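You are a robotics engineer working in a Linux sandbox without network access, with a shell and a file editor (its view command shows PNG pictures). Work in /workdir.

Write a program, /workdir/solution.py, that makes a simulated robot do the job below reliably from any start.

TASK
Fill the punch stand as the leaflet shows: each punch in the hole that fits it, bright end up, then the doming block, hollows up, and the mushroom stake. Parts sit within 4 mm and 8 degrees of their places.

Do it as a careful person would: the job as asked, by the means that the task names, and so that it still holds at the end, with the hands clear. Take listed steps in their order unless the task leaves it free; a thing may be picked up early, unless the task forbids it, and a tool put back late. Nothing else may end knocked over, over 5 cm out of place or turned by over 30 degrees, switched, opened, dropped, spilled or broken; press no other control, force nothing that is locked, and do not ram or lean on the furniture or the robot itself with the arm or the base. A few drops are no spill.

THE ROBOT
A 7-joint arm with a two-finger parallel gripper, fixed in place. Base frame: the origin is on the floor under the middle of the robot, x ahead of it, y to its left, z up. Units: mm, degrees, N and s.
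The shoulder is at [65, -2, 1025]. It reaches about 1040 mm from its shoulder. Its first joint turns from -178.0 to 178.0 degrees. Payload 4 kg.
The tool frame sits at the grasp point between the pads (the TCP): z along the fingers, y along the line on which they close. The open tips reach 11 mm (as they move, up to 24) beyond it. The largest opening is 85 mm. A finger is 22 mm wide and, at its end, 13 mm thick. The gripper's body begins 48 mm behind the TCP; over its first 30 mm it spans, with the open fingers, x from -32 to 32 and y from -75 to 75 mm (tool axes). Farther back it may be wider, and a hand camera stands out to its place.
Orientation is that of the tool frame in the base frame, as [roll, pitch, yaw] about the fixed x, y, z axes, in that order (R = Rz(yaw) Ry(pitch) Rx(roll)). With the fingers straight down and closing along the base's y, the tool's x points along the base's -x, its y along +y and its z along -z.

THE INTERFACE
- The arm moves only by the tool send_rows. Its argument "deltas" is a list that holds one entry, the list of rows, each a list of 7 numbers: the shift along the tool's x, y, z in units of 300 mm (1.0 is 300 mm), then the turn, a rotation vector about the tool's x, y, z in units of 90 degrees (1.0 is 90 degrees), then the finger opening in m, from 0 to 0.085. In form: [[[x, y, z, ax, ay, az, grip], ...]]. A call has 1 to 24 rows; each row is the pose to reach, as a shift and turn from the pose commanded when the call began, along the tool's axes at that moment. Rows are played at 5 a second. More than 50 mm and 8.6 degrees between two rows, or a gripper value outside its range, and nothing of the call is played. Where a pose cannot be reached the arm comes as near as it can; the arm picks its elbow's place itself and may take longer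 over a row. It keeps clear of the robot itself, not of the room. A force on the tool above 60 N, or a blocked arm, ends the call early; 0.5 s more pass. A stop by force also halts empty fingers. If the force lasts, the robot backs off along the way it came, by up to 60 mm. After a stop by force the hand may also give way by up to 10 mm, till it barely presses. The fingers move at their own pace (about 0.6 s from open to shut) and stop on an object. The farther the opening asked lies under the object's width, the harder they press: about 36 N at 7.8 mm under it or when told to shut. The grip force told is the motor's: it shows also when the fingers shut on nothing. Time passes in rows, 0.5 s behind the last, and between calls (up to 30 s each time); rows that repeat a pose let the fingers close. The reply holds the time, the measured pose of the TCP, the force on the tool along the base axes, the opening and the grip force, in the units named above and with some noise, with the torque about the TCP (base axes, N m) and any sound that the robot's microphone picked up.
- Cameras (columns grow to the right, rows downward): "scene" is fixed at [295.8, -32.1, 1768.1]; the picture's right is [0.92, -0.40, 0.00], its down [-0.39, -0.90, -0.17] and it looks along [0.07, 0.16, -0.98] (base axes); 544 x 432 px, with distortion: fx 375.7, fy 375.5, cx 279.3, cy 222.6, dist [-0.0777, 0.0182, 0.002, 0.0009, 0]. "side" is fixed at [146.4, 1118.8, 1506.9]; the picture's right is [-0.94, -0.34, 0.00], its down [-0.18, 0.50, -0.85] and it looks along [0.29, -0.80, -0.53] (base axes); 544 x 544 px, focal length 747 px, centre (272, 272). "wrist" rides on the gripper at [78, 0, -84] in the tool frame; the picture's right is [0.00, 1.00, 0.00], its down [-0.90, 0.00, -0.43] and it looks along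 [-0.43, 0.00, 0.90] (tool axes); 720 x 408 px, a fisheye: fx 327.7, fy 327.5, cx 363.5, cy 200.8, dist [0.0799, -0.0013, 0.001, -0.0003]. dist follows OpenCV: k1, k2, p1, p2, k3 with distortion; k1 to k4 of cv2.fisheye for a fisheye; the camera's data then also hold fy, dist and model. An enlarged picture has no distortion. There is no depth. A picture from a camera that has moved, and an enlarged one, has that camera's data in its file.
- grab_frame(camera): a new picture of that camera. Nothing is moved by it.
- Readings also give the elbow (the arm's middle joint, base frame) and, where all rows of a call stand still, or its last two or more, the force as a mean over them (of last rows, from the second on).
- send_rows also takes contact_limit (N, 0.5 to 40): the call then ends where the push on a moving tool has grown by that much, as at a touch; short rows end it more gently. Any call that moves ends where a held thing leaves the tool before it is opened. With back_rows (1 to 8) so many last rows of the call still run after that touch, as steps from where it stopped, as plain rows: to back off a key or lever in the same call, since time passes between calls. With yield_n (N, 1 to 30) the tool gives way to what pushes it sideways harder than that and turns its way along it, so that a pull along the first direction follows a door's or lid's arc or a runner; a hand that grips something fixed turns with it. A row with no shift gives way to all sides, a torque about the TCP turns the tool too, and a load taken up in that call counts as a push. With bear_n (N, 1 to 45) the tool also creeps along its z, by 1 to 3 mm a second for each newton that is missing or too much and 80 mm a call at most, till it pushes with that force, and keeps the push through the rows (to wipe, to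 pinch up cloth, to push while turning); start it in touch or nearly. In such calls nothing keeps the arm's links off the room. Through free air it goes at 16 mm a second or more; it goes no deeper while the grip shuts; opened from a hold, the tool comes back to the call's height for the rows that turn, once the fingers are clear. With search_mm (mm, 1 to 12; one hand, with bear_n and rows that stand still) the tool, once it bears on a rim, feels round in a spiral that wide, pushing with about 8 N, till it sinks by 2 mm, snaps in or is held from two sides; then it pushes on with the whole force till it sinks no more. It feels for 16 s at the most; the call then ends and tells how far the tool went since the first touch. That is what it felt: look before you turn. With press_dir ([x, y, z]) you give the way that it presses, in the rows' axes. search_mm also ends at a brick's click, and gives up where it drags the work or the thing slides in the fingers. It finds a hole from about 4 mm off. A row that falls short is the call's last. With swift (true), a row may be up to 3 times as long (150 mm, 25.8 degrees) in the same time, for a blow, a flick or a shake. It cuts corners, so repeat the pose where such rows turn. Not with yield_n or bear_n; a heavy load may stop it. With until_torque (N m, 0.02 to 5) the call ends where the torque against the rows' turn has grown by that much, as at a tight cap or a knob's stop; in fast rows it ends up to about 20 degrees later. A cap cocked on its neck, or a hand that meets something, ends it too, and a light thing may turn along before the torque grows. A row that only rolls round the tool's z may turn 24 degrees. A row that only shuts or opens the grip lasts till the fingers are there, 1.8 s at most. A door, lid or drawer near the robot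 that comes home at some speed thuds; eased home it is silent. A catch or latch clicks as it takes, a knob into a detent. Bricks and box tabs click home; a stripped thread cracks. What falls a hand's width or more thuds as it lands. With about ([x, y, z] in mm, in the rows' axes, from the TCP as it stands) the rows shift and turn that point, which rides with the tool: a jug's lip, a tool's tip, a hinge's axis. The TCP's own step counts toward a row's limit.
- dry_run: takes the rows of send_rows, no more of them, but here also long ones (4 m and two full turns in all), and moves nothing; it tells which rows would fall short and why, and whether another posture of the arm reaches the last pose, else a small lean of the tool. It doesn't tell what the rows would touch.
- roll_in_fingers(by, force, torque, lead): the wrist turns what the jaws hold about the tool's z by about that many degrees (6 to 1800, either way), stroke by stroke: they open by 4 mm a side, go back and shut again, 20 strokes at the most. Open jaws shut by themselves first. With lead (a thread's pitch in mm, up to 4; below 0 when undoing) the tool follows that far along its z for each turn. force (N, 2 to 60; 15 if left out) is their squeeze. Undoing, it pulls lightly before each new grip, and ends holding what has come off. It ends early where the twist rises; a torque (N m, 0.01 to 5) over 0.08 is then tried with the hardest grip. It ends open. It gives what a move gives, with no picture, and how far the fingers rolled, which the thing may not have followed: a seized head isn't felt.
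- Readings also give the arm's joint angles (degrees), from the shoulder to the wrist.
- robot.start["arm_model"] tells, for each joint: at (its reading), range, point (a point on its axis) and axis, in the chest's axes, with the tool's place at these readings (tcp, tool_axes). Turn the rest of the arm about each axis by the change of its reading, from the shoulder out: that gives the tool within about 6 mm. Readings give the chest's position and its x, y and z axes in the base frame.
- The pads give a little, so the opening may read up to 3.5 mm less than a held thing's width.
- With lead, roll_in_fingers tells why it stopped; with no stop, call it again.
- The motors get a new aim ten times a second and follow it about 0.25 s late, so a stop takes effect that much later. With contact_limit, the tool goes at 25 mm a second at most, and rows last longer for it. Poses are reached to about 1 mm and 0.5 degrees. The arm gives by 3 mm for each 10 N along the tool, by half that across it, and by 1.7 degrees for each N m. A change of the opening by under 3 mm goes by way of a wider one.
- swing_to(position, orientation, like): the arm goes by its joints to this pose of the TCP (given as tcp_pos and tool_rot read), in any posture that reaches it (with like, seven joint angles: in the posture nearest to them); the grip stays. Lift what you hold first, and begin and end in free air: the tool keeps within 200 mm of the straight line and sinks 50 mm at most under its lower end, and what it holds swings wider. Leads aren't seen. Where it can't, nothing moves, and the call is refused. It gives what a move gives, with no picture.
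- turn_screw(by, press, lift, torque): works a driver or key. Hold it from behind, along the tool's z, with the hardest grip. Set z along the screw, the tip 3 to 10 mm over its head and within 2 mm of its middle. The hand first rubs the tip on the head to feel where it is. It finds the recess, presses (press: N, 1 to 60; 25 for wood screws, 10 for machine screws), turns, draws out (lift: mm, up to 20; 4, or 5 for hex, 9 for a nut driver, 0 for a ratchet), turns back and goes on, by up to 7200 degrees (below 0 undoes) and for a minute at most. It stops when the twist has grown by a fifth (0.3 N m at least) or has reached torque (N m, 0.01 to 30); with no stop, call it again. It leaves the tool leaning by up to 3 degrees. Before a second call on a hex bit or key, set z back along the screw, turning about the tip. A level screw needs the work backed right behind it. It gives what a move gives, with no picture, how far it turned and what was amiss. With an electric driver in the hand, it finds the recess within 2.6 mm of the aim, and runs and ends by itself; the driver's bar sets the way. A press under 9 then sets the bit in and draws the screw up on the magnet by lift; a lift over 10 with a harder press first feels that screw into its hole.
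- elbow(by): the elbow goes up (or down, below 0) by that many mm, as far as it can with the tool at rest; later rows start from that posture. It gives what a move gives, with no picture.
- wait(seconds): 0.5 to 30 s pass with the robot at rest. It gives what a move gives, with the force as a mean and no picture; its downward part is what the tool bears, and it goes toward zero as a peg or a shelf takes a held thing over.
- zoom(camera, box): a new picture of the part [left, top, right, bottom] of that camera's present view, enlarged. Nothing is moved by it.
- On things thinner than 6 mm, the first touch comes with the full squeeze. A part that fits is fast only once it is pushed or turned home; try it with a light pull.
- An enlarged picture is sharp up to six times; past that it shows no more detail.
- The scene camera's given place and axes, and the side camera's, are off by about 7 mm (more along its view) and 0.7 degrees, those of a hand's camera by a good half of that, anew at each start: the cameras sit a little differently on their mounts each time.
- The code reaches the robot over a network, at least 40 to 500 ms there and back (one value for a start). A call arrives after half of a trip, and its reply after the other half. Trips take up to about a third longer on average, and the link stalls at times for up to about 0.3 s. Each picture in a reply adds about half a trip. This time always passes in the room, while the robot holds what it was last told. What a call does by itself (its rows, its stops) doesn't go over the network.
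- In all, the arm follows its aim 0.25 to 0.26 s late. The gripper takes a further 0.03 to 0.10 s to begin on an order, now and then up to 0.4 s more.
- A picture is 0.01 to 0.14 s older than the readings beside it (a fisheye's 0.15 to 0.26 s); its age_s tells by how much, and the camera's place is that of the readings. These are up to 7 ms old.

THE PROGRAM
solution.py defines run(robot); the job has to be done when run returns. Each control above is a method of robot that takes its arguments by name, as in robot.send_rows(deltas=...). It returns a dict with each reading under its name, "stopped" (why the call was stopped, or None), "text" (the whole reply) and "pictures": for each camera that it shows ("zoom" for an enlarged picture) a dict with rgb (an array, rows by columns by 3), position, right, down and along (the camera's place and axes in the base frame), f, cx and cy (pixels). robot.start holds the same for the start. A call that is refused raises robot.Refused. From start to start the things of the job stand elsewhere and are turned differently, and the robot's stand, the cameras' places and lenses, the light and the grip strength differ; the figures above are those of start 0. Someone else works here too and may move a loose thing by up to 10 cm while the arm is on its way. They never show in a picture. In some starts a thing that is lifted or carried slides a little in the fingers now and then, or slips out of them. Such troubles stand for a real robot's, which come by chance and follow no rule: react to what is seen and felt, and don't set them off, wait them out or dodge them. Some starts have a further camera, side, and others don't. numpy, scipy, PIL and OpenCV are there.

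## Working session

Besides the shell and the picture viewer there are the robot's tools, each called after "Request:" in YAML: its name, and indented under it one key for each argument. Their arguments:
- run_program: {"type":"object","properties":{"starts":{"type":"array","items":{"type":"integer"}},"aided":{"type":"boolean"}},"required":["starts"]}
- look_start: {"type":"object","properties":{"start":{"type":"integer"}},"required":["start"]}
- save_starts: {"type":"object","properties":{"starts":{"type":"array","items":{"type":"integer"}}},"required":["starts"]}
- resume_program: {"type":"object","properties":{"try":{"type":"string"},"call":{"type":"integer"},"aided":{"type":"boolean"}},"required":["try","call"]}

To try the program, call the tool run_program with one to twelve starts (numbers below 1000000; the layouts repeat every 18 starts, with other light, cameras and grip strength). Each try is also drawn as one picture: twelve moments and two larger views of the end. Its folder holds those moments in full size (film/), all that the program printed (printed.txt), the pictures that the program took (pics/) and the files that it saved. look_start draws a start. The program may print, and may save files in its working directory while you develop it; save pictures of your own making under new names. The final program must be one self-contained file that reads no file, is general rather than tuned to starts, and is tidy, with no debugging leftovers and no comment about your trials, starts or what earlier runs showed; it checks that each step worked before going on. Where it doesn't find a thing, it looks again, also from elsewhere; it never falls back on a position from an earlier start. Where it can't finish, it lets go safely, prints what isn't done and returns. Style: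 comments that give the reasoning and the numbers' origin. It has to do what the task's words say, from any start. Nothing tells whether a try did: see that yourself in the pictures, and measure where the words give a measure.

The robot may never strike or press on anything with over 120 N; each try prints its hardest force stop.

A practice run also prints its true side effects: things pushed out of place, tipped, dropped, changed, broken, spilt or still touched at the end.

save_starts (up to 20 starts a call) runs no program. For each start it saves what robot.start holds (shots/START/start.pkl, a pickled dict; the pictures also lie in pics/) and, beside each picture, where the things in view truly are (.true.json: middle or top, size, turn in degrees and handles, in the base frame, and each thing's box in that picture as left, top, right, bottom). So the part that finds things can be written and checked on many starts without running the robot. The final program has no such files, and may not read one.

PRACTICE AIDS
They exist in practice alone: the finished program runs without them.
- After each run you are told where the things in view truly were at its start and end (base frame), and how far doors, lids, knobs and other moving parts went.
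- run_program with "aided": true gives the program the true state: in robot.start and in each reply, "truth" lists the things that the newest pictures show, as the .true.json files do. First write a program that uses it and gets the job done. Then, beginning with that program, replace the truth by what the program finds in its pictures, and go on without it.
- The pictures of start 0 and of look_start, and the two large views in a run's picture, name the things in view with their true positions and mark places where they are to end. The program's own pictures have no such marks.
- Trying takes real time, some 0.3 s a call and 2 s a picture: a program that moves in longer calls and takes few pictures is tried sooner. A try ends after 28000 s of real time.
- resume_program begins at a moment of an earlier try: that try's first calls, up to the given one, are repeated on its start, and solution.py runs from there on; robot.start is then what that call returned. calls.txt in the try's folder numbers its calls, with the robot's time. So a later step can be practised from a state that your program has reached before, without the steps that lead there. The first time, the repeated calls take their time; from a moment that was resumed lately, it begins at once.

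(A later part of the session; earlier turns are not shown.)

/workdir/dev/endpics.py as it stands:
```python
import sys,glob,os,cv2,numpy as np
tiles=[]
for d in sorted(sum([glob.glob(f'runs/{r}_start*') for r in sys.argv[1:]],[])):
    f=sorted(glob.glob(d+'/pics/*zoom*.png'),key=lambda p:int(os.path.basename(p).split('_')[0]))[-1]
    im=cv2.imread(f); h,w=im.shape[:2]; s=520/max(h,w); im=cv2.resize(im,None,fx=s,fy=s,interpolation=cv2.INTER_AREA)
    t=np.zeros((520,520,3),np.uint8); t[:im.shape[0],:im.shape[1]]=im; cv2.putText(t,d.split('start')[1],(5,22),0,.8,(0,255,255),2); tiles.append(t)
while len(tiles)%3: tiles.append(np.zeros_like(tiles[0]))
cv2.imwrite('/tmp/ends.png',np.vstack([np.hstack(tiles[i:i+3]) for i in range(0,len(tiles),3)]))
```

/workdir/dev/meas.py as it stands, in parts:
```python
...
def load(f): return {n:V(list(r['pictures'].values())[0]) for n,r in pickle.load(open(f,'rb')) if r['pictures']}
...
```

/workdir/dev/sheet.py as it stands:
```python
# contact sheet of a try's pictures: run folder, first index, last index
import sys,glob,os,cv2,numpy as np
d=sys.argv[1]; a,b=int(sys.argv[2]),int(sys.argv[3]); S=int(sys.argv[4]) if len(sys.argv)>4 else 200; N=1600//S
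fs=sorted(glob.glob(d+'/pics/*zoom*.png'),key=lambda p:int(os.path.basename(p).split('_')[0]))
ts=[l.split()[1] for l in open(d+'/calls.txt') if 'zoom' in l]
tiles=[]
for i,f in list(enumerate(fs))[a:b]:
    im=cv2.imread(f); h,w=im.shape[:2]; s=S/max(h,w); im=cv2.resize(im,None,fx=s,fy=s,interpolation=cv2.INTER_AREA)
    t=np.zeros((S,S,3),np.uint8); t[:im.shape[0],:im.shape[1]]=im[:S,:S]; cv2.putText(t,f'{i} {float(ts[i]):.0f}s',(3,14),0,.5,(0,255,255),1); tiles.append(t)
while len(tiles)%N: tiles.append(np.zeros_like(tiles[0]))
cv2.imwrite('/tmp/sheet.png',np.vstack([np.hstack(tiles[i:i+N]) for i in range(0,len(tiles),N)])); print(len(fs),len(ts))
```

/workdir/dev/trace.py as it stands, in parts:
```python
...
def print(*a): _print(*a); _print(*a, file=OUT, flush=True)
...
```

Request:
run_program:
  starts: [706109,717234,728343,739451,750558,761667,772774,783885,794996,806104,817214,828319]

```text
start 706109: the program ran to its end; ended at 1191 s after 529 calls; force stops 0; side effects: none; picture: runs/017_start706109/film.png
truly, at the start (base frame, mm): medium doming punch middle [507.0, 427.0, 767.0], turned -90.0 degrees; narrow liner middle [495.0, 381.0, 763.0], turned 90.0 degrees; broad planisher middle [502.0, 333.0, 763.0], turned -90.0 degrees; tiny doming punch middle [503.0, 284.0, 764.0], turned -90.0 degrees; wide liner middle [502.0, -81.0, 765.0], turned -90.0 degrees; big doming punch middle [489.0, -131.0, 769.0], turned 90.0 degrees; slim planisher middle [500.0, -177.0, 762.0], turned -90.0 degrees; small doming punch middle [489.0, -226.0, 765.0], turned 90.0 degrees; doming block middle [707.0, 159.0, 758.0], turned -156.0 degrees; mushroom stake middle [647.0, -128.0, 791.0], turned -90.0 degrees; blue name plate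 middle [517.0, 605.0, 766.0], turned -90.0 degrees
truly, at the end (base frame, mm): medium doming punch middle [574.0, 77.0, 810.0], turned 1.0 degrees; narrow liner middle [527.0, 192.0, 806.0], turned -90.0 degrees; broad planisher middle [528.0, 26.0, 809.0], turned -89.0 degrees; tiny doming punch middle [574.0, 187.0, 806.0], turned -139.0 degrees; wide liner middle [527.0, 142.0, 809.0], turned -90.0 degrees; big doming punch middle [574.0, 17.0, 813.0], turned -41.0 degrees; slim planisher middle [528.0, 86.0, 806.0], turned -90.0 degrees; small doming punch middle [574.0, 134.0, 808.0], turned -41.0 degrees; doming block middle [477.0, 153.0, 793.0], turned -90.0 degrees; mushroom stake middle [477.0, 46.0, 806.0], turned -90.0 degrees; punch stand middle [527.0, 102.0, 767.0], turned -90.0 degrees; green work board middle [552.0, 102.0, 749.0], turned -90.0 degrees; leaflet middle [859.0, 29.0, 863.0], turned -89.0 degrees
wide liner: it slipped out of the fingers
doming block: it slipped out of the fingers
doming block: the fingers did not get hold of it
The stand is filled.

start 717234: the program ran to its end; ended at 962 s after 516 calls; force stops 0; side effects: none; picture: runs/017_start717234/film.png
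truly, at the start (base frame, mm): medium doming punch middle [507.0, 528.0, 767.0], turned -90.0 degrees; narrow liner middle [494.0, 481.0, 763.0], turned 90.0 degrees; broad planisher middle [502.0, 433.0, 763.0], turned -90.0 degrees; tiny doming punch middle [503.0, 384.0, 764.0], turned -90.0 degrees; wide liner middle [502.0, 19.0, 765.0], turned -90.0 degrees; big doming punch middle [489.0, -31.0, 769.0], turned 90.0 degrees; slim planisher middle [500.0, -77.0, 762.0], turned -90.0 degrees; small doming punch middle [489.0, -126.0, 765.0], turned 90.0 degrees; doming block middle [630.0, 545.0, 758.0], turned -85.0 degrees; mushroom stake middle [647.0, -28.0, 791.0], turned -90.0 degrees; punch stand middle [527.0, 202.0, 767.0], turned -90.0 degrees; green work board middle [552.0, 202.0, 749.0], turned -90.0 degrees
truly, at the end (base frame, mm): medium doming punch middle [574.0, 177.0, 810.0], turned -4.0 degrees; narrow liner middle [527.0, 293.0, 806.0], turned -90.0 degrees; broad planisher middle [528.0, 127.0, 809.0], turned -90.0 degrees; tiny doming punch middle [574.0, 287.0, 806.0], turned -119.0 degrees; wide liner middle [528.0, 242.0, 809.0], turned -90.0 degrees; big doming punch middle [574.0, 117.0, 813.0], turned -41.0 degrees; slim planisher middle [527.0, 187.0, 806.0], turned -90.0 degrees; small doming punch middle [574.0, 234.0, 808.0], turned -21.0 degrees; doming block middle [477.0, 255.0, 793.0], turned -90.0 degrees; mushroom stake middle [478.0, 147.0, 806.0], turned -89.0 degrees; punch stand middle [527.0, 202.0, 767.0], turned -90.0 degrees; green work board middle [552.0, 202.0, 749.0], turned -90.0 degrees
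medium doming punch: it slipped out of the fingers
broad planisher: it slipped out of the fingers
The stand is filled.

start 728343: the program ran to its end; ended at 937 s after 499 calls; force stops 0; side effects: none; picture: runs/017_start728343/film.png
truly, at the start (base frame, mm): medium doming punch middle [457.0, 378.0, 767.0], turned -90.0 degrees; narrow liner middle [444.0, 331.0, 763.0], turned 90.0 degrees; broad planisher middle [452.0, 283.0, 763.0], turned -90.0 degrees; tiny doming punch middle [453.0, 234.0, 764.0], turned -90.0 degrees; wide liner middle [452.0, -131.0, 765.0], turned -90.0 degrees; big doming punch middle [439.0, -181.0, 769.0], turned 90.0 degrees; slim planisher middle [450.0, -227.0, 762.0], turned -90.0 degrees; small doming punch middle [439.0, -276.0, 765.0], turned 90.0 degrees; doming block middle [598.0, 318.0, 758.0], turned 83.0 degrees; mushroom stake middle [597.0, -178.0, 791.0], turned -90.0 degrees; punch stand middle [477.0, 52.0, 767.0], turned -90.0 degrees; green work board middle [502.0, 52.0, 749.0], turned -90.0 degrees; blue name plate middle [467.0, 555.0, 766.0], turned -90.0 degrees; red name plate middle [515.0, 555.0, 766.0], turned -90.0 degrees; yellow name plate middle [563.0, 555.0, 766.0], turned -90.0 degrees; leaflet middle [814.0, 85.0, 863.0], turned -93.0 degrees
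truly, at the end (base frame, mm): medium doming punch middle [524.0, 27.0, 810.0], turned 23.0 degrees; narrow liner middle [478.0, 142.0, 806.0], turned -91.0 degrees; broad planisher middle [478.0, -23.0, 809.0], turned -90.0 degrees; tiny doming punch middle [524.0, 137.0, 806.0], turned 63.0 degrees; wide liner middle [477.0, 92.0, 809.0], turned -90.0 degrees; big doming punch middle [524.0, -32.0, 813.0], turned -41.0 degrees; slim planisher middle [478.0, 37.0, 806.0], turned -89.0 degrees; small doming punch middle [524.0, 84.0, 808.0], turned -22.0 degrees; doming block middle [427.0, 104.0, 793.0], turned -90.0 degrees; mushroom stake middle [428.0, -3.0, 806.0], turned -91.0 degrees; punch stand middle [477.0, 52.0, 767.0], turned -90.0 degrees; green work board middle [502.0, 52.0, 749.0], turned -90.0 degrees; leaflet middle [814.0, 85.0, 863.0], turned -93.0 degrees
tiny doming punch: it slipped out of the fingers
The stand is filled.

start 739451: the program ran to its end; ended at 791 s after 432 calls; force stops 0; side effects: none; picture: runs/017_start739451/film.png
truly, at the start (base frame, mm): medium doming punch middle [457.0, 578.0, 767.0], turned -90.0 degrees; narrow liner middle [444.0, 531.0, 763.0], turned 90.0 degrees; broad planisher middle [452.0, 483.0, 763.0], turned -90.0 degrees; tiny doming punch middle [453.0, 434.0, 764.0], turned -90.0 degrees; wide liner middle [452.0, 69.0, 765.0], turned -90.0 degrees; big doming punch middle [439.0, 19.0, 769.0], turned 90.0 degrees; slim planisher middle [450.0, -27.0, 762.0], turned -90.0 degrees; small doming punch middle [439.0, -76.0, 765.0], turned 90.0 degrees; doming block middle [551.0, 444.0, 758.0], turned 138.0 degrees; mushroom stake middle [597.0, 22.0, 791.0],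 turned -90.0 degrees; punch stand middle [477.0, 252.0, 767.0], turned -90.0 degrees; green work board middle [502.0, 252.0, 749.0], turned -90.0 degrees
truly, at the end (base frame, mm): medium doming punch middle [524.0, 227.0, 810.0], turned 41.0 degrees; narrow liner middle [477.0, 343.0, 806.0], turned -90.0 degrees; broad planisher middle [478.0, 177.0, 809.0], turned -90.0 degrees; tiny doming punch middle [524.0, 337.0, 806.0], turned -118.0 degrees; wide liner middle [477.0, 292.0, 809.0], turned -90.0 degrees; big doming punch middle [524.0, 167.0, 813.0], turned -22.0 degrees; slim planisher middle [478.0, 237.0, 806.0], turned -90.0 degrees; small doming punch middle [524.0, 284.0, 808.0], turned 18.0 degrees; doming block middle [427.0, 304.0, 793.0], turned -90.0 degrees; mushroom stake middle [427.0, 197.0, 806.0], turned -90.0 degrees; punch stand middle [477.0, 252.0, 767.0], turned -90.0 degrees; green work board middle [502.0, 252.0, 749.0], turned -90.0 degrees
The stand is filled.

start 750558: the program ran to its end; ended at 968 s after 488 calls; force stops 0; side effects: none; picture: runs/017_start750558/film.png
truly, at the start (base frame, mm): medium doming punch middle [557.0, 428.0, 767.0], turned -90.0 degrees; narrow liner middle [544.0, 381.0, 763.0], turned 90.0 degrees; broad planisher middle [552.0, 333.0, 763.0], turned -90.0 degrees; tiny doming punch middle [553.0, 284.0, 764.0], turned -90.0 degrees; wide liner middle [552.0, -81.0, 765.0], turned -90.0 degrees; big doming punch middle [539.0, -131.0, 769.0], turned 90.0 degrees; slim planisher middle [550.0, -177.0, 762.0], turned -90.0 degrees; small doming punch middle [539.0, -226.0, 765.0], turned 90.0 degrees; doming block middle [658.0, 341.0, 758.0], turned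 -20.0 degrees; mushroom stake middle [697.0, -128.0, 791.0], turned -90.0 degrees; punch stand middle [577.0, 102.0, 767.0], turned -90.0 degrees; green work board middle [602.0, 102.0, 749.0], turned -90.0 degrees
truly, at the end (base frame, mm): medium doming punch middle [624.0, 78.0, 810.0], turned 2.0 degrees; narrow liner middle [577.0, 193.0, 806.0], turned -90.0 degrees; broad planisher middle [578.0, 27.0, 809.0], turned -90.0 degrees; tiny doming punch middle [624.0, 187.0, 806.0], turned -138.0 degrees; wide liner middle [579.0, 142.0, 809.0], turned -90.0 degrees; big doming punch middle [625.0, 18.0, 813.0], turned -42.0 degrees; slim planisher middle [577.0, 88.0, 806.0], turned -90.0 degrees; small doming punch middle [624.0, 134.0, 808.0], turned -41.0 degrees; doming block middle [528.0, 154.0, 793.0], turned -90.0 degrees; mushroom stake middle [528.0, 47.0, 806.0], turned -90.0 degrees; punch stand middle [577.0, 102.0, 767.0], turned -90.0 degrees; green work board middle [602.0, 102.0, 749.0], turned -90.0 degrees; leaflet middle [900.0, 91.0, 863.0], turned -90.0 degrees
The stand is filled.

start 761667: the program ran to its end; ended at 914 s after 451 calls; force stops 0; side effects: none; picture: runs/017_start761667/film.png
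truly, at the start (base frame, mm): medium doming punch middle [457.0, 428.0, 767.0], turned -90.0 degrees; narrow liner middle [444.0, 381.0, 763.0], turned 90.0 degrees; broad planisher middle [452.0, 333.0, 763.0], turned -90.0 degrees; tiny doming punch middle [453.0, 284.0, 764.0], turned -90.0 degrees; wide liner middle [452.0, -81.0, 765.0], turned -90.0 degrees; big doming punch middle [439.0, -131.0, 769.0], turned 90.0 degrees; slim planisher middle [450.0, -177.0, 762.0], turned -90.0 degrees; small doming punch middle [439.0, -226.0, 765.0], turned 90.0 degrees; doming block middle [537.0, 273.0, 758.0], turned 3.0 degrees; mushroom stake middle [597.0, -128.0, 791.0], turned -90.0 degrees; blue name plate middle [467.0, 605.0, 766.0], turned -90.0 degrees; red name plate middle [515.0, 605.0, 766.0], turned -90.0 degrees
truly, at the end (base frame, mm): medium doming punch middle [524.0, 78.0, 810.0], turned 2.0 degrees; narrow liner middle [478.0, 193.0, 806.0], turned -90.0 degrees; broad planisher middle [477.0, 27.0, 809.0], turned -90.0 degrees; tiny doming punch middle [524.0, 187.0, 806.0], turned -139.0 degrees; wide liner middle [478.0, 142.0, 809.0], turned -90.0 degrees; big doming punch middle [524.0, 17.0, 813.0], turned -42.0 degrees; slim planisher middle [477.0, 87.0, 806.0], turned -90.0 degrees; small doming punch middle [524.0, 134.0, 808.0], turned -21.0 degrees; doming block middle [428.0, 155.0, 793.0], turned -90.0 degrees; mushroom stake middle [427.0, 48.0, 806.0], turned -90.0 degrees; punch stand middle [477.0, 102.0, 767.0], turned -90.0 degrees; green work board middle [502.0, 102.0, 749.0], turned -90.0 degrees
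The stand is filled.

start 772774: the program ran to its end; ended at 971 s after 522 calls; force stops 0; side effects: none; picture: runs/017_start772774/film.png
truly, at the start (base frame, mm): medium doming punch middle [507.0, 378.0, 767.0], turned -90.0 degrees; narrow liner middle [494.0, 331.0, 763.0], turned 90.0 degrees; broad planisher middle [502.0, 283.0, 763.0], turned -90.0 degrees; tiny doming punch middle [503.0, 234.0, 764.0], turned -90.0 degrees; wide liner middle [502.0, -131.0, 765.0], turned -90.0 degrees; big doming punch middle [489.0, -181.0, 769.0], turned 90.0 degrees; slim planisher middle [500.0, -227.0, 762.0], turned -90.0 degrees; small doming punch middle [489.0, -276.0, 765.0], turned 90.0 degrees; doming block middle [720.0, 343.0, 758.0], turned -94.0 degrees; mushroom stake middle [647.0, -178.0, 791.0], turned -90.0 degrees; punch stand middle [527.0, 52.0, 767.0], turned -90.0 degrees; green work board middle [552.0, 52.0, 749.0], turned -90.0 degrees
truly, at the end (base frame, mm): medium doming punch middle [574.0, 28.0, 810.0], turned 1.0 degrees; narrow liner middle [528.0, 143.0, 806.0], turned -90.0 degrees; broad planisher middle [527.0, -23.0, 809.0], turned -90.0 degrees; tiny doming punch middle [574.0, 137.0, 806.0], turned -139.0 degrees; wide liner middle [528.0, 92.0, 809.0], turned -90.0 degrees; big doming punch middle [574.0, -32.0, 813.0], turned -41.0 degrees; slim planisher middle [528.0, 37.0, 806.0], turned -90.0 degrees; small doming punch middle [573.0, 84.0, 808.0], turned -39.0 degrees; doming block middle [477.0, 105.0, 793.0], turned -90.0 degrees; mushroom stake middle [478.0, -3.0, 806.0], turned -90.0 degrees; punch stand middle [527.0, 52.0, 767.0], turned -90.0 degrees; green work board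 middle [552.0, 52.0, 749.0], turned -90.0 degrees
doming block: the fingers did not get hold of it
The stand is filled.

start 783885: the program ran to its end; ended at 1134 s after 557 calls; force stops 0; side effects: none; picture: runs/017_start783885/film.png
truly, at the start (base frame, mm): medium doming punch middle [457.0, 378.0, 767.0], turned -90.0 degrees; narrow liner middle [444.0, 331.0, 763.0], turned 90.0 degrees; broad planisher middle [452.0, 283.0, 763.0], turned -90.0 degrees; tiny doming punch middle [453.0, 234.0, 764.0], turned -90.0 degrees; wide liner middle [452.0, -131.0, 765.0], turned -90.0 degrees; big doming punch middle [439.0, -181.0, 769.0], turned 90.0 degrees; slim planisher middle [450.0, -227.0, 762.0], turned -90.0 degrees; small doming punch middle [439.0, -276.0, 765.0], turned 90.0 degrees; doming block middle [348.0, 334.0, 758.0], turned 166.0 degrees; mushroom stake middle [597.0, -178.0, 791.0], turned -90.0 degrees; blue name plate middle [467.0, 555.0, 766.0], turned -90.0 degrees; punch stand middle [477.0, 52.0, 767.0], turned -90.0 degrees; red name plate middle [515.0, 555.0, 766.0], turned -90.0 degrees; plate block middle [515.0, 555.0, 740.0], turned -90.0 degrees
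truly, at the end (base frame, mm): medium doming punch middle [524.0, 28.0, 810.0], turned 22.0 degrees; narrow liner middle [478.0, 142.0, 806.0], turned -90.0 degrees; broad planisher middle [478.0, -23.0, 809.0], turned -90.0 degrees; tiny doming punch middle [523.0, 137.0, 806.0], turned -139.0 degrees; wide liner middle [478.0, 93.0, 809.0], turned -90.0 degrees; big doming punch middle [524.0, -32.0, 813.0], turned -41.0 degrees; slim planisher middle [477.0, 38.0, 806.0], turned -90.0 degrees; small doming punch middle [524.0, 85.0, 808.0], turned -21.0 degrees; doming block middle [427.0, 104.0, 793.0], turned -90.0 degrees; mushroom stake middle [428.0, -3.0, 806.0], turned -90.0 degrees; punch stand middle [477.0, 52.0, 767.0], turned -90.0 degrees; green work board middle [502.0, 52.0, 749.0], turned -90.0 degrees
slim planisher: it does not seem to lie as it did
The stand is filled.

start 794996: the program ran to its end; ended at 950 s after 483 calls; force stops 0; side effects: none; picture: runs/017_start794996/film.png
truly, at the start (base frame, mm): medium doming punch middle [607.0, 428.0, 767.0], turned -90.0 degrees; narrow liner middle [594.0, 381.0, 763.0], turned 90.0 degrees; broad planisher middle [602.0, 333.0, 763.0], turned -90.0 degrees; tiny doming punch middle [603.0, 284.0, 764.0], turned -90.0 degrees; wide liner middle [602.0, -81.0, 765.0], turned -90.0 degrees; big doming punch middle [589.0, -131.0, 769.0], turned 90.0 degrees; slim planisher middle [600.0, -177.0, 762.0], turned -90.0 degrees; small doming punch middle [589.0, -226.0, 765.0], turned 90.0 degrees; doming block middle [758.0, 372.0, 758.0], turned 9.0 degrees; mushroom stake middle [747.0, -128.0, 791.0], turned -90.0 degrees
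truly, at the end (base frame, mm): medium doming punch middle [674.0, 78.0, 810.0], turned 1.0 degrees; narrow liner middle [628.0, 192.0, 806.0], turned -90.0 degrees; broad planisher middle [628.0, 27.0, 809.0], turned -90.0 degrees; tiny doming punch middle [674.0, 187.0, 806.0], turned -139.0 degrees; wide liner middle [627.0, 142.0, 809.0], turned -90.0 degrees; big doming punch middle [675.0, 17.0, 813.0], turned -42.0 degrees; slim planisher middle [628.0, 88.0, 806.0], turned -90.0 degrees; small doming punch middle [674.0, 134.0, 808.0], turned -60.0 degrees; doming block middle [577.0, 155.0, 793.0], turned -90.0 degrees; mushroom stake middle [578.0, 47.0, 806.0], turned -90.0 degrees; punch stand middle [627.0, 102.0, 767.0], turned -90.0 degrees; green work board middle [652.0, 102.0, 749.0], turned -90.0 degrees; leaflet middle [961.0, 34.0, 863.0], turned -93.0 degrees
The stand is filled.

start 806104: the program ran to its end; ended at 904 s after 478 calls; force stops 0; side effects: none; picture: runs/017_start806104/film.png
truly, at the start (base frame, mm): medium doming punch middle [304.0, 555.0, 767.0], turned -45.0 degrees; narrow liner middle [328.0, 513.0, 763.0], turned 135.0 degrees; broad planisher middle [367.0, 484.0, 763.0], turned -45.0 degrees; tiny doming punch middle [402.0, 450.0, 764.0], turned -45.0 degrees; wide liner middle [660.0, 192.0, 765.0], turned -45.0 degrees; big doming punch middle [686.0, 147.0, 769.0], turned 135.0 degrees; slim planisher middle [726.0, 122.0, 762.0], turned -45.0 degrees; small doming punch middle [753.0, 79.0, 765.0], turned 135.0 degrees; doming block middle [502.0, 615.0, 758.0], turned 158.0 degrees; mushroom stake middle [795.0, 261.0, 791.0], turned -45.0 degrees; blue name plate middle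 [185.0, 687.0, 766.0], turned -45.0 degrees; red name plate middle [219.0, 721.0, 766.0], turned -45.0 degrees; plate block middle [219.0, 721.0, 740.0], turned -45.0 degrees; yellow name plate middle [253.0, 755.0, 766.0], turned -45.0 degrees; punch stand middle [548.0, 339.0, 767.0], turned -45.0 degrees
truly, at the end (base frame, mm): medium doming punch middle [600.0, 354.0, 810.0], turned -14.0 degrees; narrow liner middle [486.0, 403.0, 806.0], turned -45.0 degrees; broad planisher middle [602.0, 287.0, 809.0], turned -45.0 degrees; tiny doming punch middle [521.0, 432.0, 806.0], turned -114.0 degrees; wide liner middle [520.0, 367.0, 809.0], turned -45.0 degrees; big doming punch middle [642.0, 312.0, 813.0], turned -16.0 degrees; slim planisher middle [559.0, 329.0, 806.0], turned -45.0 degrees; small doming punch middle [559.0, 395.0, 808.0], turned 4.0 degrees; doming block middle [477.0, 341.0, 793.0], turned -45.0 degrees; mushroom stake middle [552.0, 266.0, 806.0], turned -45.0 degrees; punch stand middle [548.0, 339.0, 767.0], turned -45.0 degrees; green work board middle [566.0, 356.0, 749.0], turned -45.0 degrees; leaflet middle [803.0, 557.0, 863.0], turned -43.0 degrees
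The stand is filled.

start 817214: the program ran to its end; ended at 993 s after 530 calls; force stops 0; side effects: none; picture: runs/017_start817214/film.png
truly, at the start (base frame, mm): medium doming punch middle [767.0, 49.0, 767.0], turned -135.0 degrees; narrow liner middle [725.0, 26.0, 763.0], turned 45.0 degrees; broad planisher middle [696.0, -14.0, 763.0], turned -135.0 degrees; tiny doming punch middle [663.0, -49.0, 764.0], turned -135.0 degrees; wide liner middle [404.0, -306.0, 765.0], turned -135.0 degrees; big doming punch middle [359.0, -332.0, 769.0], turned 45.0 degrees; slim planisher middle [334.0, -372.0, 762.0], turned -135.0 degrees; small doming punch middle [291.0, -399.0, 765.0], turned 45.0 degrees; doming block middle [609.0, -337.0, 758.0], turned -138.0 degrees; mushroom stake middle [473.0, -442.0, 791.0], turned -135.0 degrees
truly, at the end (base frame, mm): medium doming punch middle [566.0, -245.0, 810.0], turned -23.0 degrees; narrow liner middle [616.0, -132.0, 806.0], turned 45.0 degrees; broad planisher middle [498.0, -248.0, 809.0], turned -135.0 degrees; tiny doming punch middle [644.0, -168.0, 806.0], turned -163.0 degrees; wide liner middle [579.0, -167.0, 809.0], turned -135.0 degrees; big doming punch middle [525.0, -288.0, 813.0], turned -86.0 degrees; slim planisher middle [542.0, -206.0, 806.0], turned -135.0 degrees; small doming punch middle [607.0, -206.0, 808.0], turned -67.0 degrees; doming block middle [553.0, -123.0, 793.0], turned -135.0 degrees; mushroom stake middle [477.0, -199.0, 806.0], turned -135.0 degrees; punch stand middle [551.0, -195.0, 767.0], turned -135.0 degrees; green work board middle [568.0, -212.0, 749.0], turned -135.0 degrees
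narrow liner: it slipped out of the fingers
narrow liner: it does not seem to lie as it did
The stand is filled.

start 828319: the program ran to its end; ended at 1947 s after 856 calls; force stops 0; side effects: none; picture: runs/017_start828319/film.png
truly, at the start (base frame, mm): medium doming punch middle [407.0, 528.0, 767.0], turned -90.0 degrees; narrow liner middle [394.0, 481.0, 763.0], turned 90.0 degrees; broad planisher middle [402.0, 433.0, 763.0], turned -90.0 degrees; tiny doming punch middle [403.0, 384.0, 764.0], turned -90.0 degrees; wide liner middle [402.0, 19.0, 765.0], turned -90.0 degrees; big doming punch middle [389.0, -31.0, 769.0], turned 90.0 degrees; slim planisher middle [400.0, -77.0, 762.0], turned -90.0 degrees; small doming punch middle [389.0, -126.0, 765.0], turned 90.0 degrees; doming block middle [459.0, 599.0, 743.0], turned 5.0 degrees; mushroom stake middle [547.0, -28.0, 791.0], turned -90.0 degrees; punch stand middle [427.0, 202.0, 767.0], turned -90.0 degrees; green work board middle [452.0, 202.0, 749.0], turned -90.0 degrees; leaflet middle [760.0, 212.0, 863.0], turned -88.0 degrees
truly, at the end (base frame, mm): medium doming punch middle [474.0, 178.0, 810.0], turned 1.0 degrees; narrow liner middle [428.0, 293.0, 806.0], turned -90.0 degrees; broad planisher middle [428.0, 127.0, 809.0], turned -90.0 degrees; tiny doming punch middle [474.0, 288.0, 806.0], turned -119.0 degrees; wide liner middle [429.0, 243.0, 809.0], turned -90.0 degrees; big doming punch middle [475.0, 117.0, 813.0], turned -20.0 degrees; slim planisher middle [428.0, 188.0, 806.0], turned -90.0 degrees; small doming punch middle [474.0, 234.0, 808.0], turned 18.0 degrees; doming block middle [377.0, 255.0, 793.0], turned -90.0 degrees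; mushroom stake middle [716.0, -31.0, 746.0], turned -92.0 degrees; punch stand middle [427.0, 202.0, 767.0], turned -90.0 degrees; green work board middle [452.0, 202.0, 749.0], turned -90.0 degrees; leaflet middle [760.0, 212.0, 863.0], turned -88.0 degrees
broad planisher: it slipped out of the fingers
doming block: it slipped out of the fingers
mushroom stake: it slipped out of the fingers
mushroom stake: it cannot be found
mushroom stake: it cannot be found
mushroom stake: it cannot be found
mushroom stake: it cannot be found
mushroom stake: it cannot be found
mushroom stake: it cannot be found
Not in place: mushroom stake
```

```bash
cd /workdir && cp -r runs/017_start828319 keep/ && sed -i 's/520/400/g; s/%3/%4/; s/i:i+3/i:i+4/; s/len(tiles),3/len(tiles),4/' dev/endpics.py && python3 dev/endpics.py 017 && grep -c zoom runs/017_start828319/calls.txt && python3 dev/sheet.py runs/017_start828319 68 108
```

```text
146
146 146
```

View /tmp/ends.png

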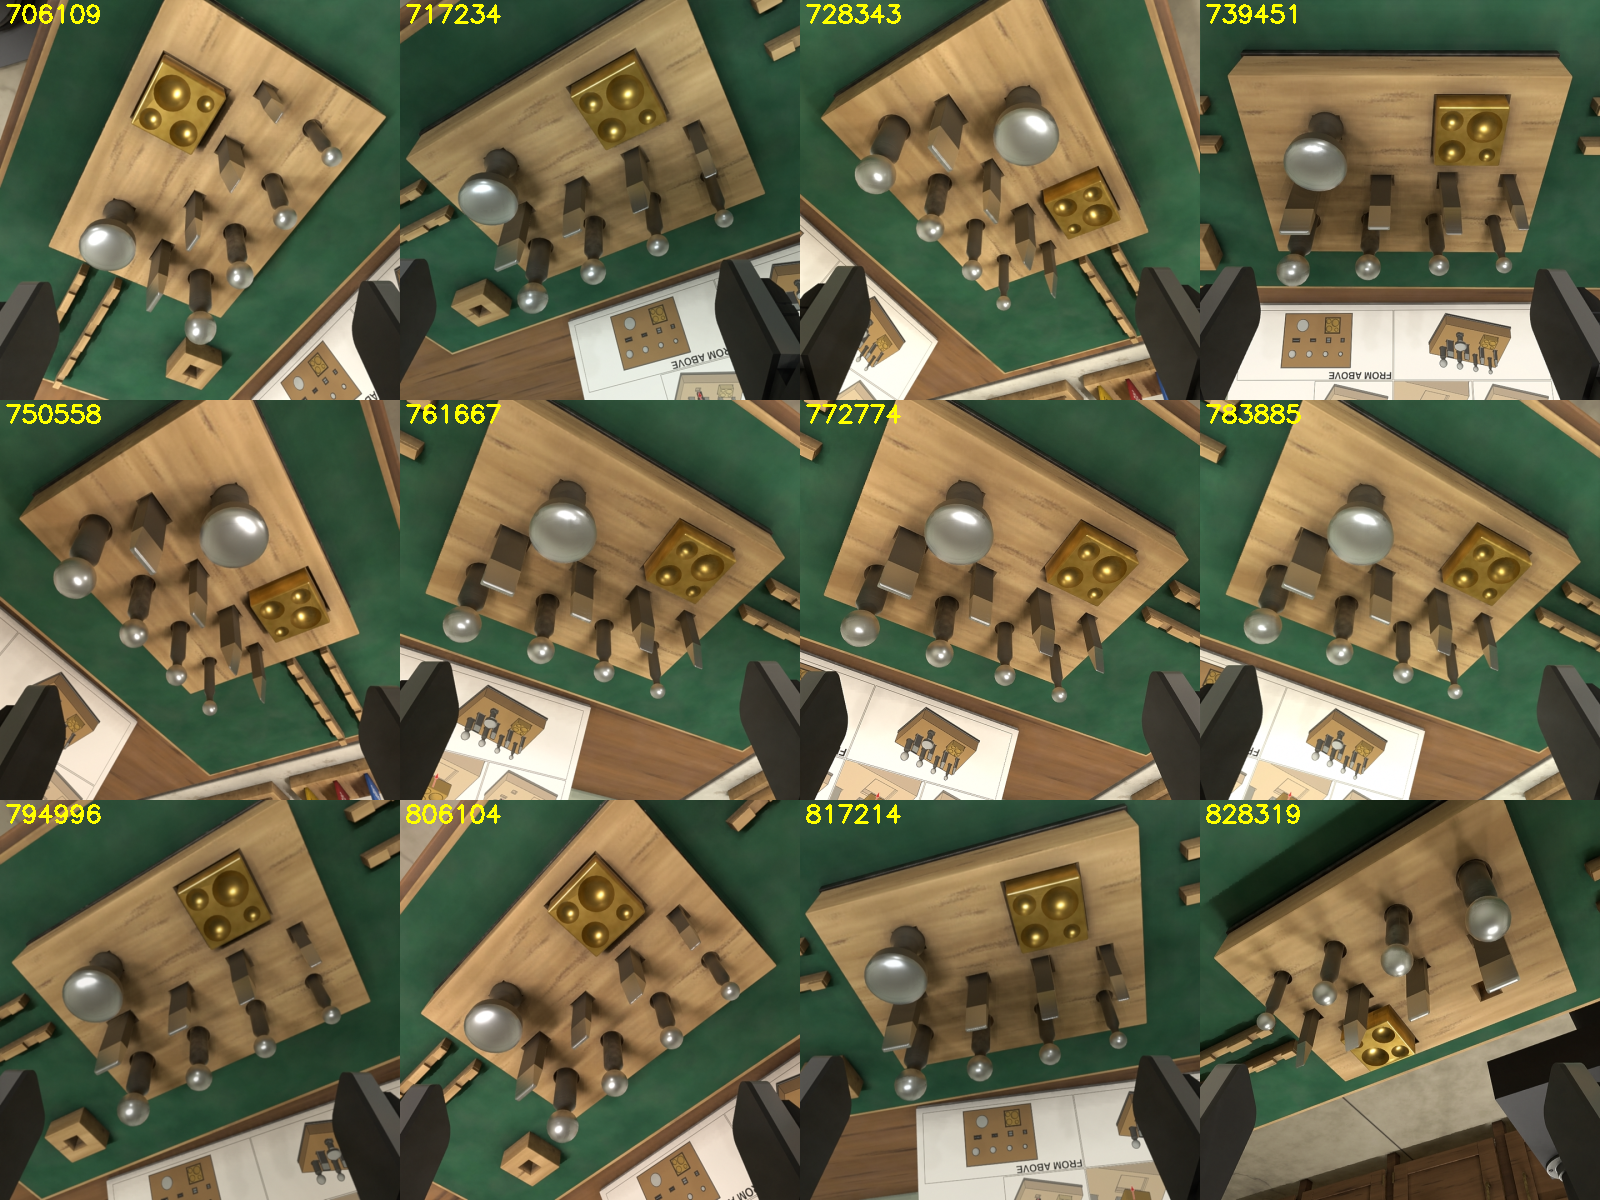

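View /tmp/sheet.png

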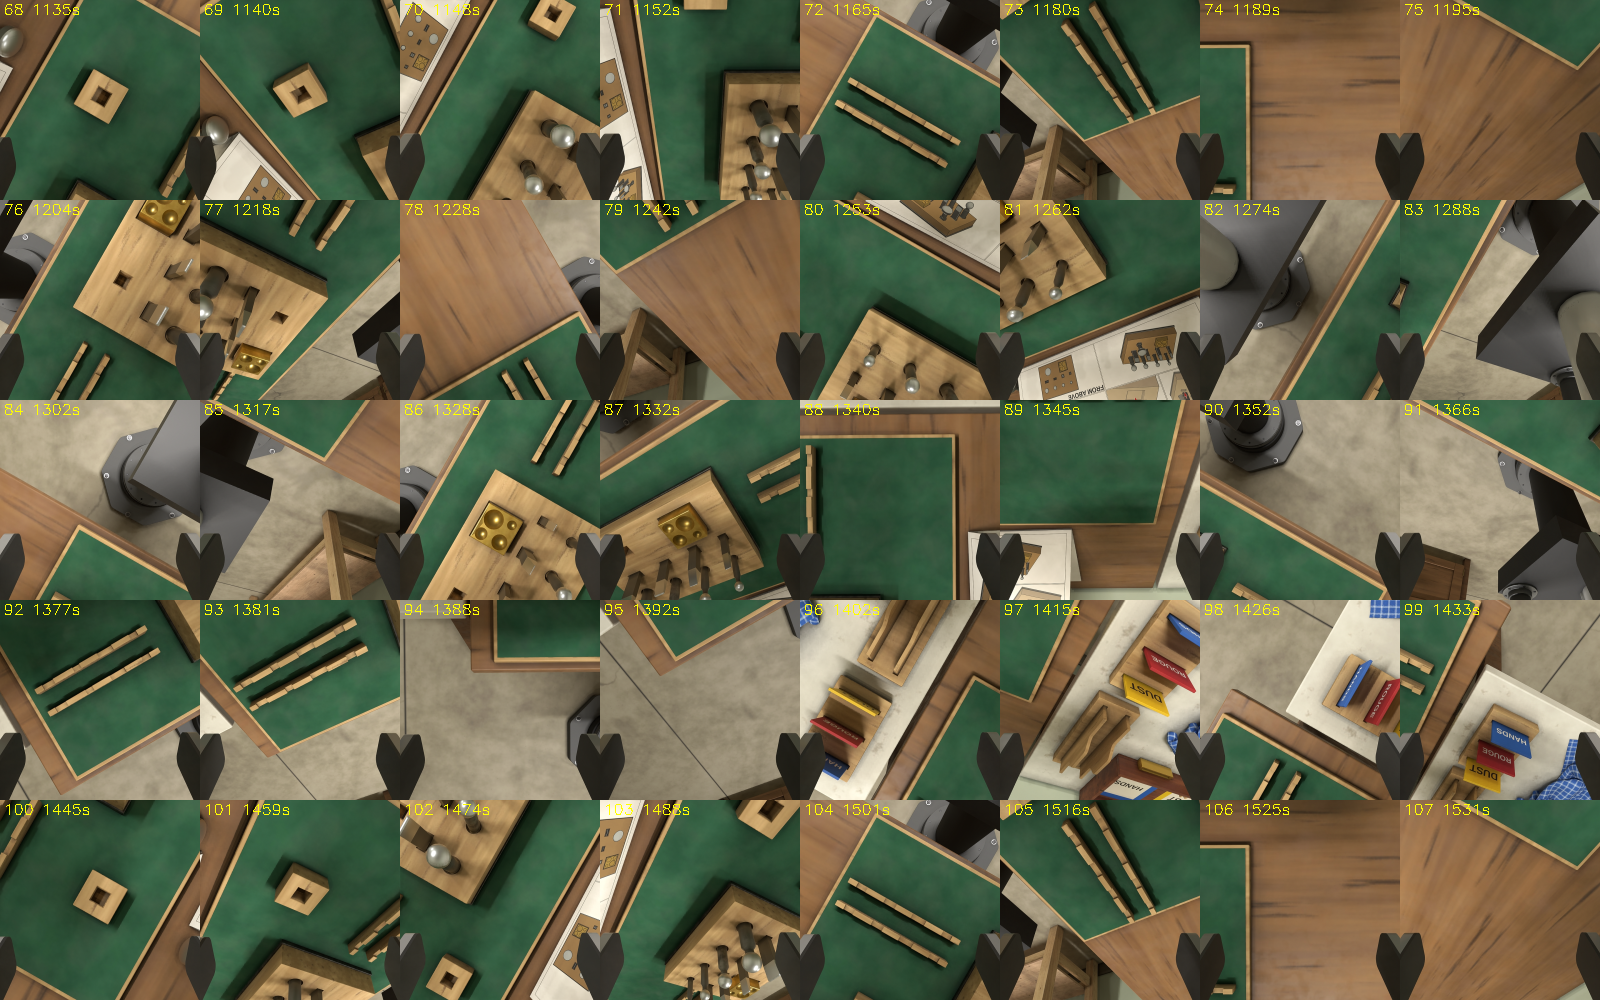

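View /workdir/runs/017_start828319/film.png

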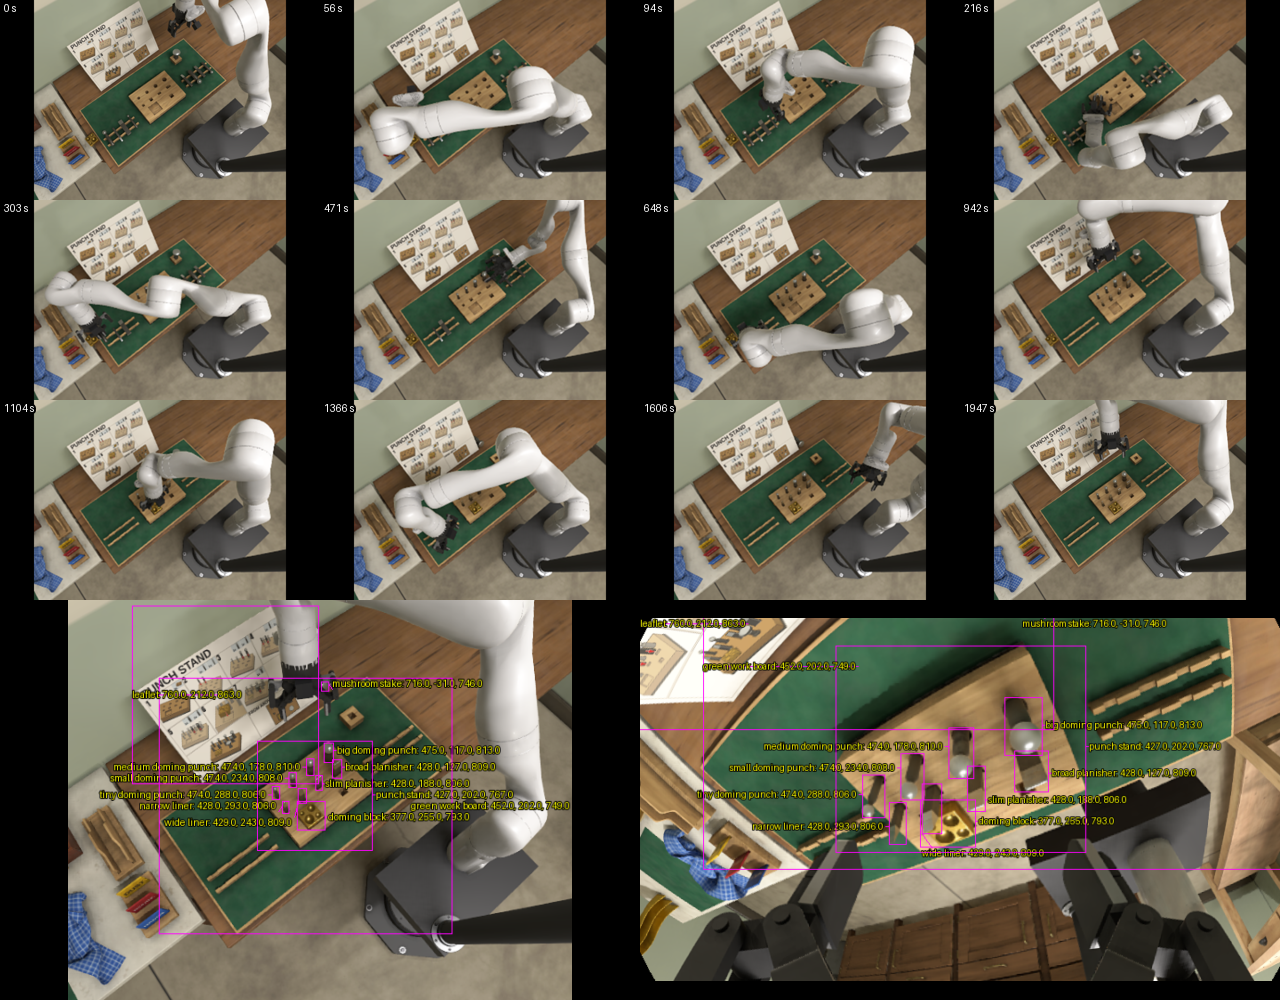

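```bash
cd /workdir && export OMP_NUM_THREADS=1 OPENBLAS_NUM_THREADS=1 && python3 - <<'E'
import glob,json,numpy as np
seen={}
for f in sorted(glob.glob('shots/*/pics/*.true.json')):
    n=int(f.split('/')[1]); j=json.load(open(f)); th=j if isinstance(j,list) else j.get('things',j)
    for t in th:
        if t['name'] in('leaflet','green work board'): seen.setdefault(n%18,{})[t['name']]=t
for n,d in sorted(seen.items()):
    if len(d)==2:
        l,b=d['leaflet'],d['green work board']; a=np.radians(b['yaw']+90); R=np.array([[np.cos(a),np.sin(a)],[-np.sin(a),np.cos(a)]])
        print(n,(R@(np.array(l['centre'][:2])-b['centre'][:2])).round(),l['centre'][2],round(l['yaw']-b['yaw']),l['size'],l.get('tilt'))
E
python3 - <<'E'
import glob,os,cv2,numpy as np
d='/workdir/keep/017_start828319'
fs=sorted(glob.glob(d+'/pics/*zoom*.png'),key=lambda p:int(os.path.basename(p).split('_')[0]))
cv2.imwrite('/tmp/a.png',np.hstack([cv2.resize(cv2.imread(fs[i]),(400,400),interpolation=cv2.INTER_AREA) for i in (5,6,68,69)]))
E
awk '$2>1110 && $2<1137' runs/017_start828319/calls.txt | tr '\n' ';'
```

```text
3 [317. -20.] 863.0 -2 [420.0, 193.0, 265.0] 0
4 [315.  34.] 863.0 -3 [420.0, 193.0, 265.0] 0
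14 [311.  30.] 863.0 -4 [420.0, 193.0, 265.0] 0
15 [308. -87.] 863.0 1 [420.0, 193.0, 265.0] 0
16 [318. -37.] 863.0 -3 [420.0, 193.0, 265.0] 0
515 1111.2 s swing_to;516 1112.5 s wait;517 1112.7 s zoom;518 1115.4 s send_rows;519 1116.5 s send_rows;520 1117.7 s send_rows;521 1119.8 s send_rows;522 1121.3 s send_rows;523 1124.5 s send_rows;524 1126.1 s send_rows;525 1129.4 s send_rows;526 1132.1 s swing_to;527 1134.0 s send_rows;528 1135.2 s wait;529 1135.4 s zoom;
```

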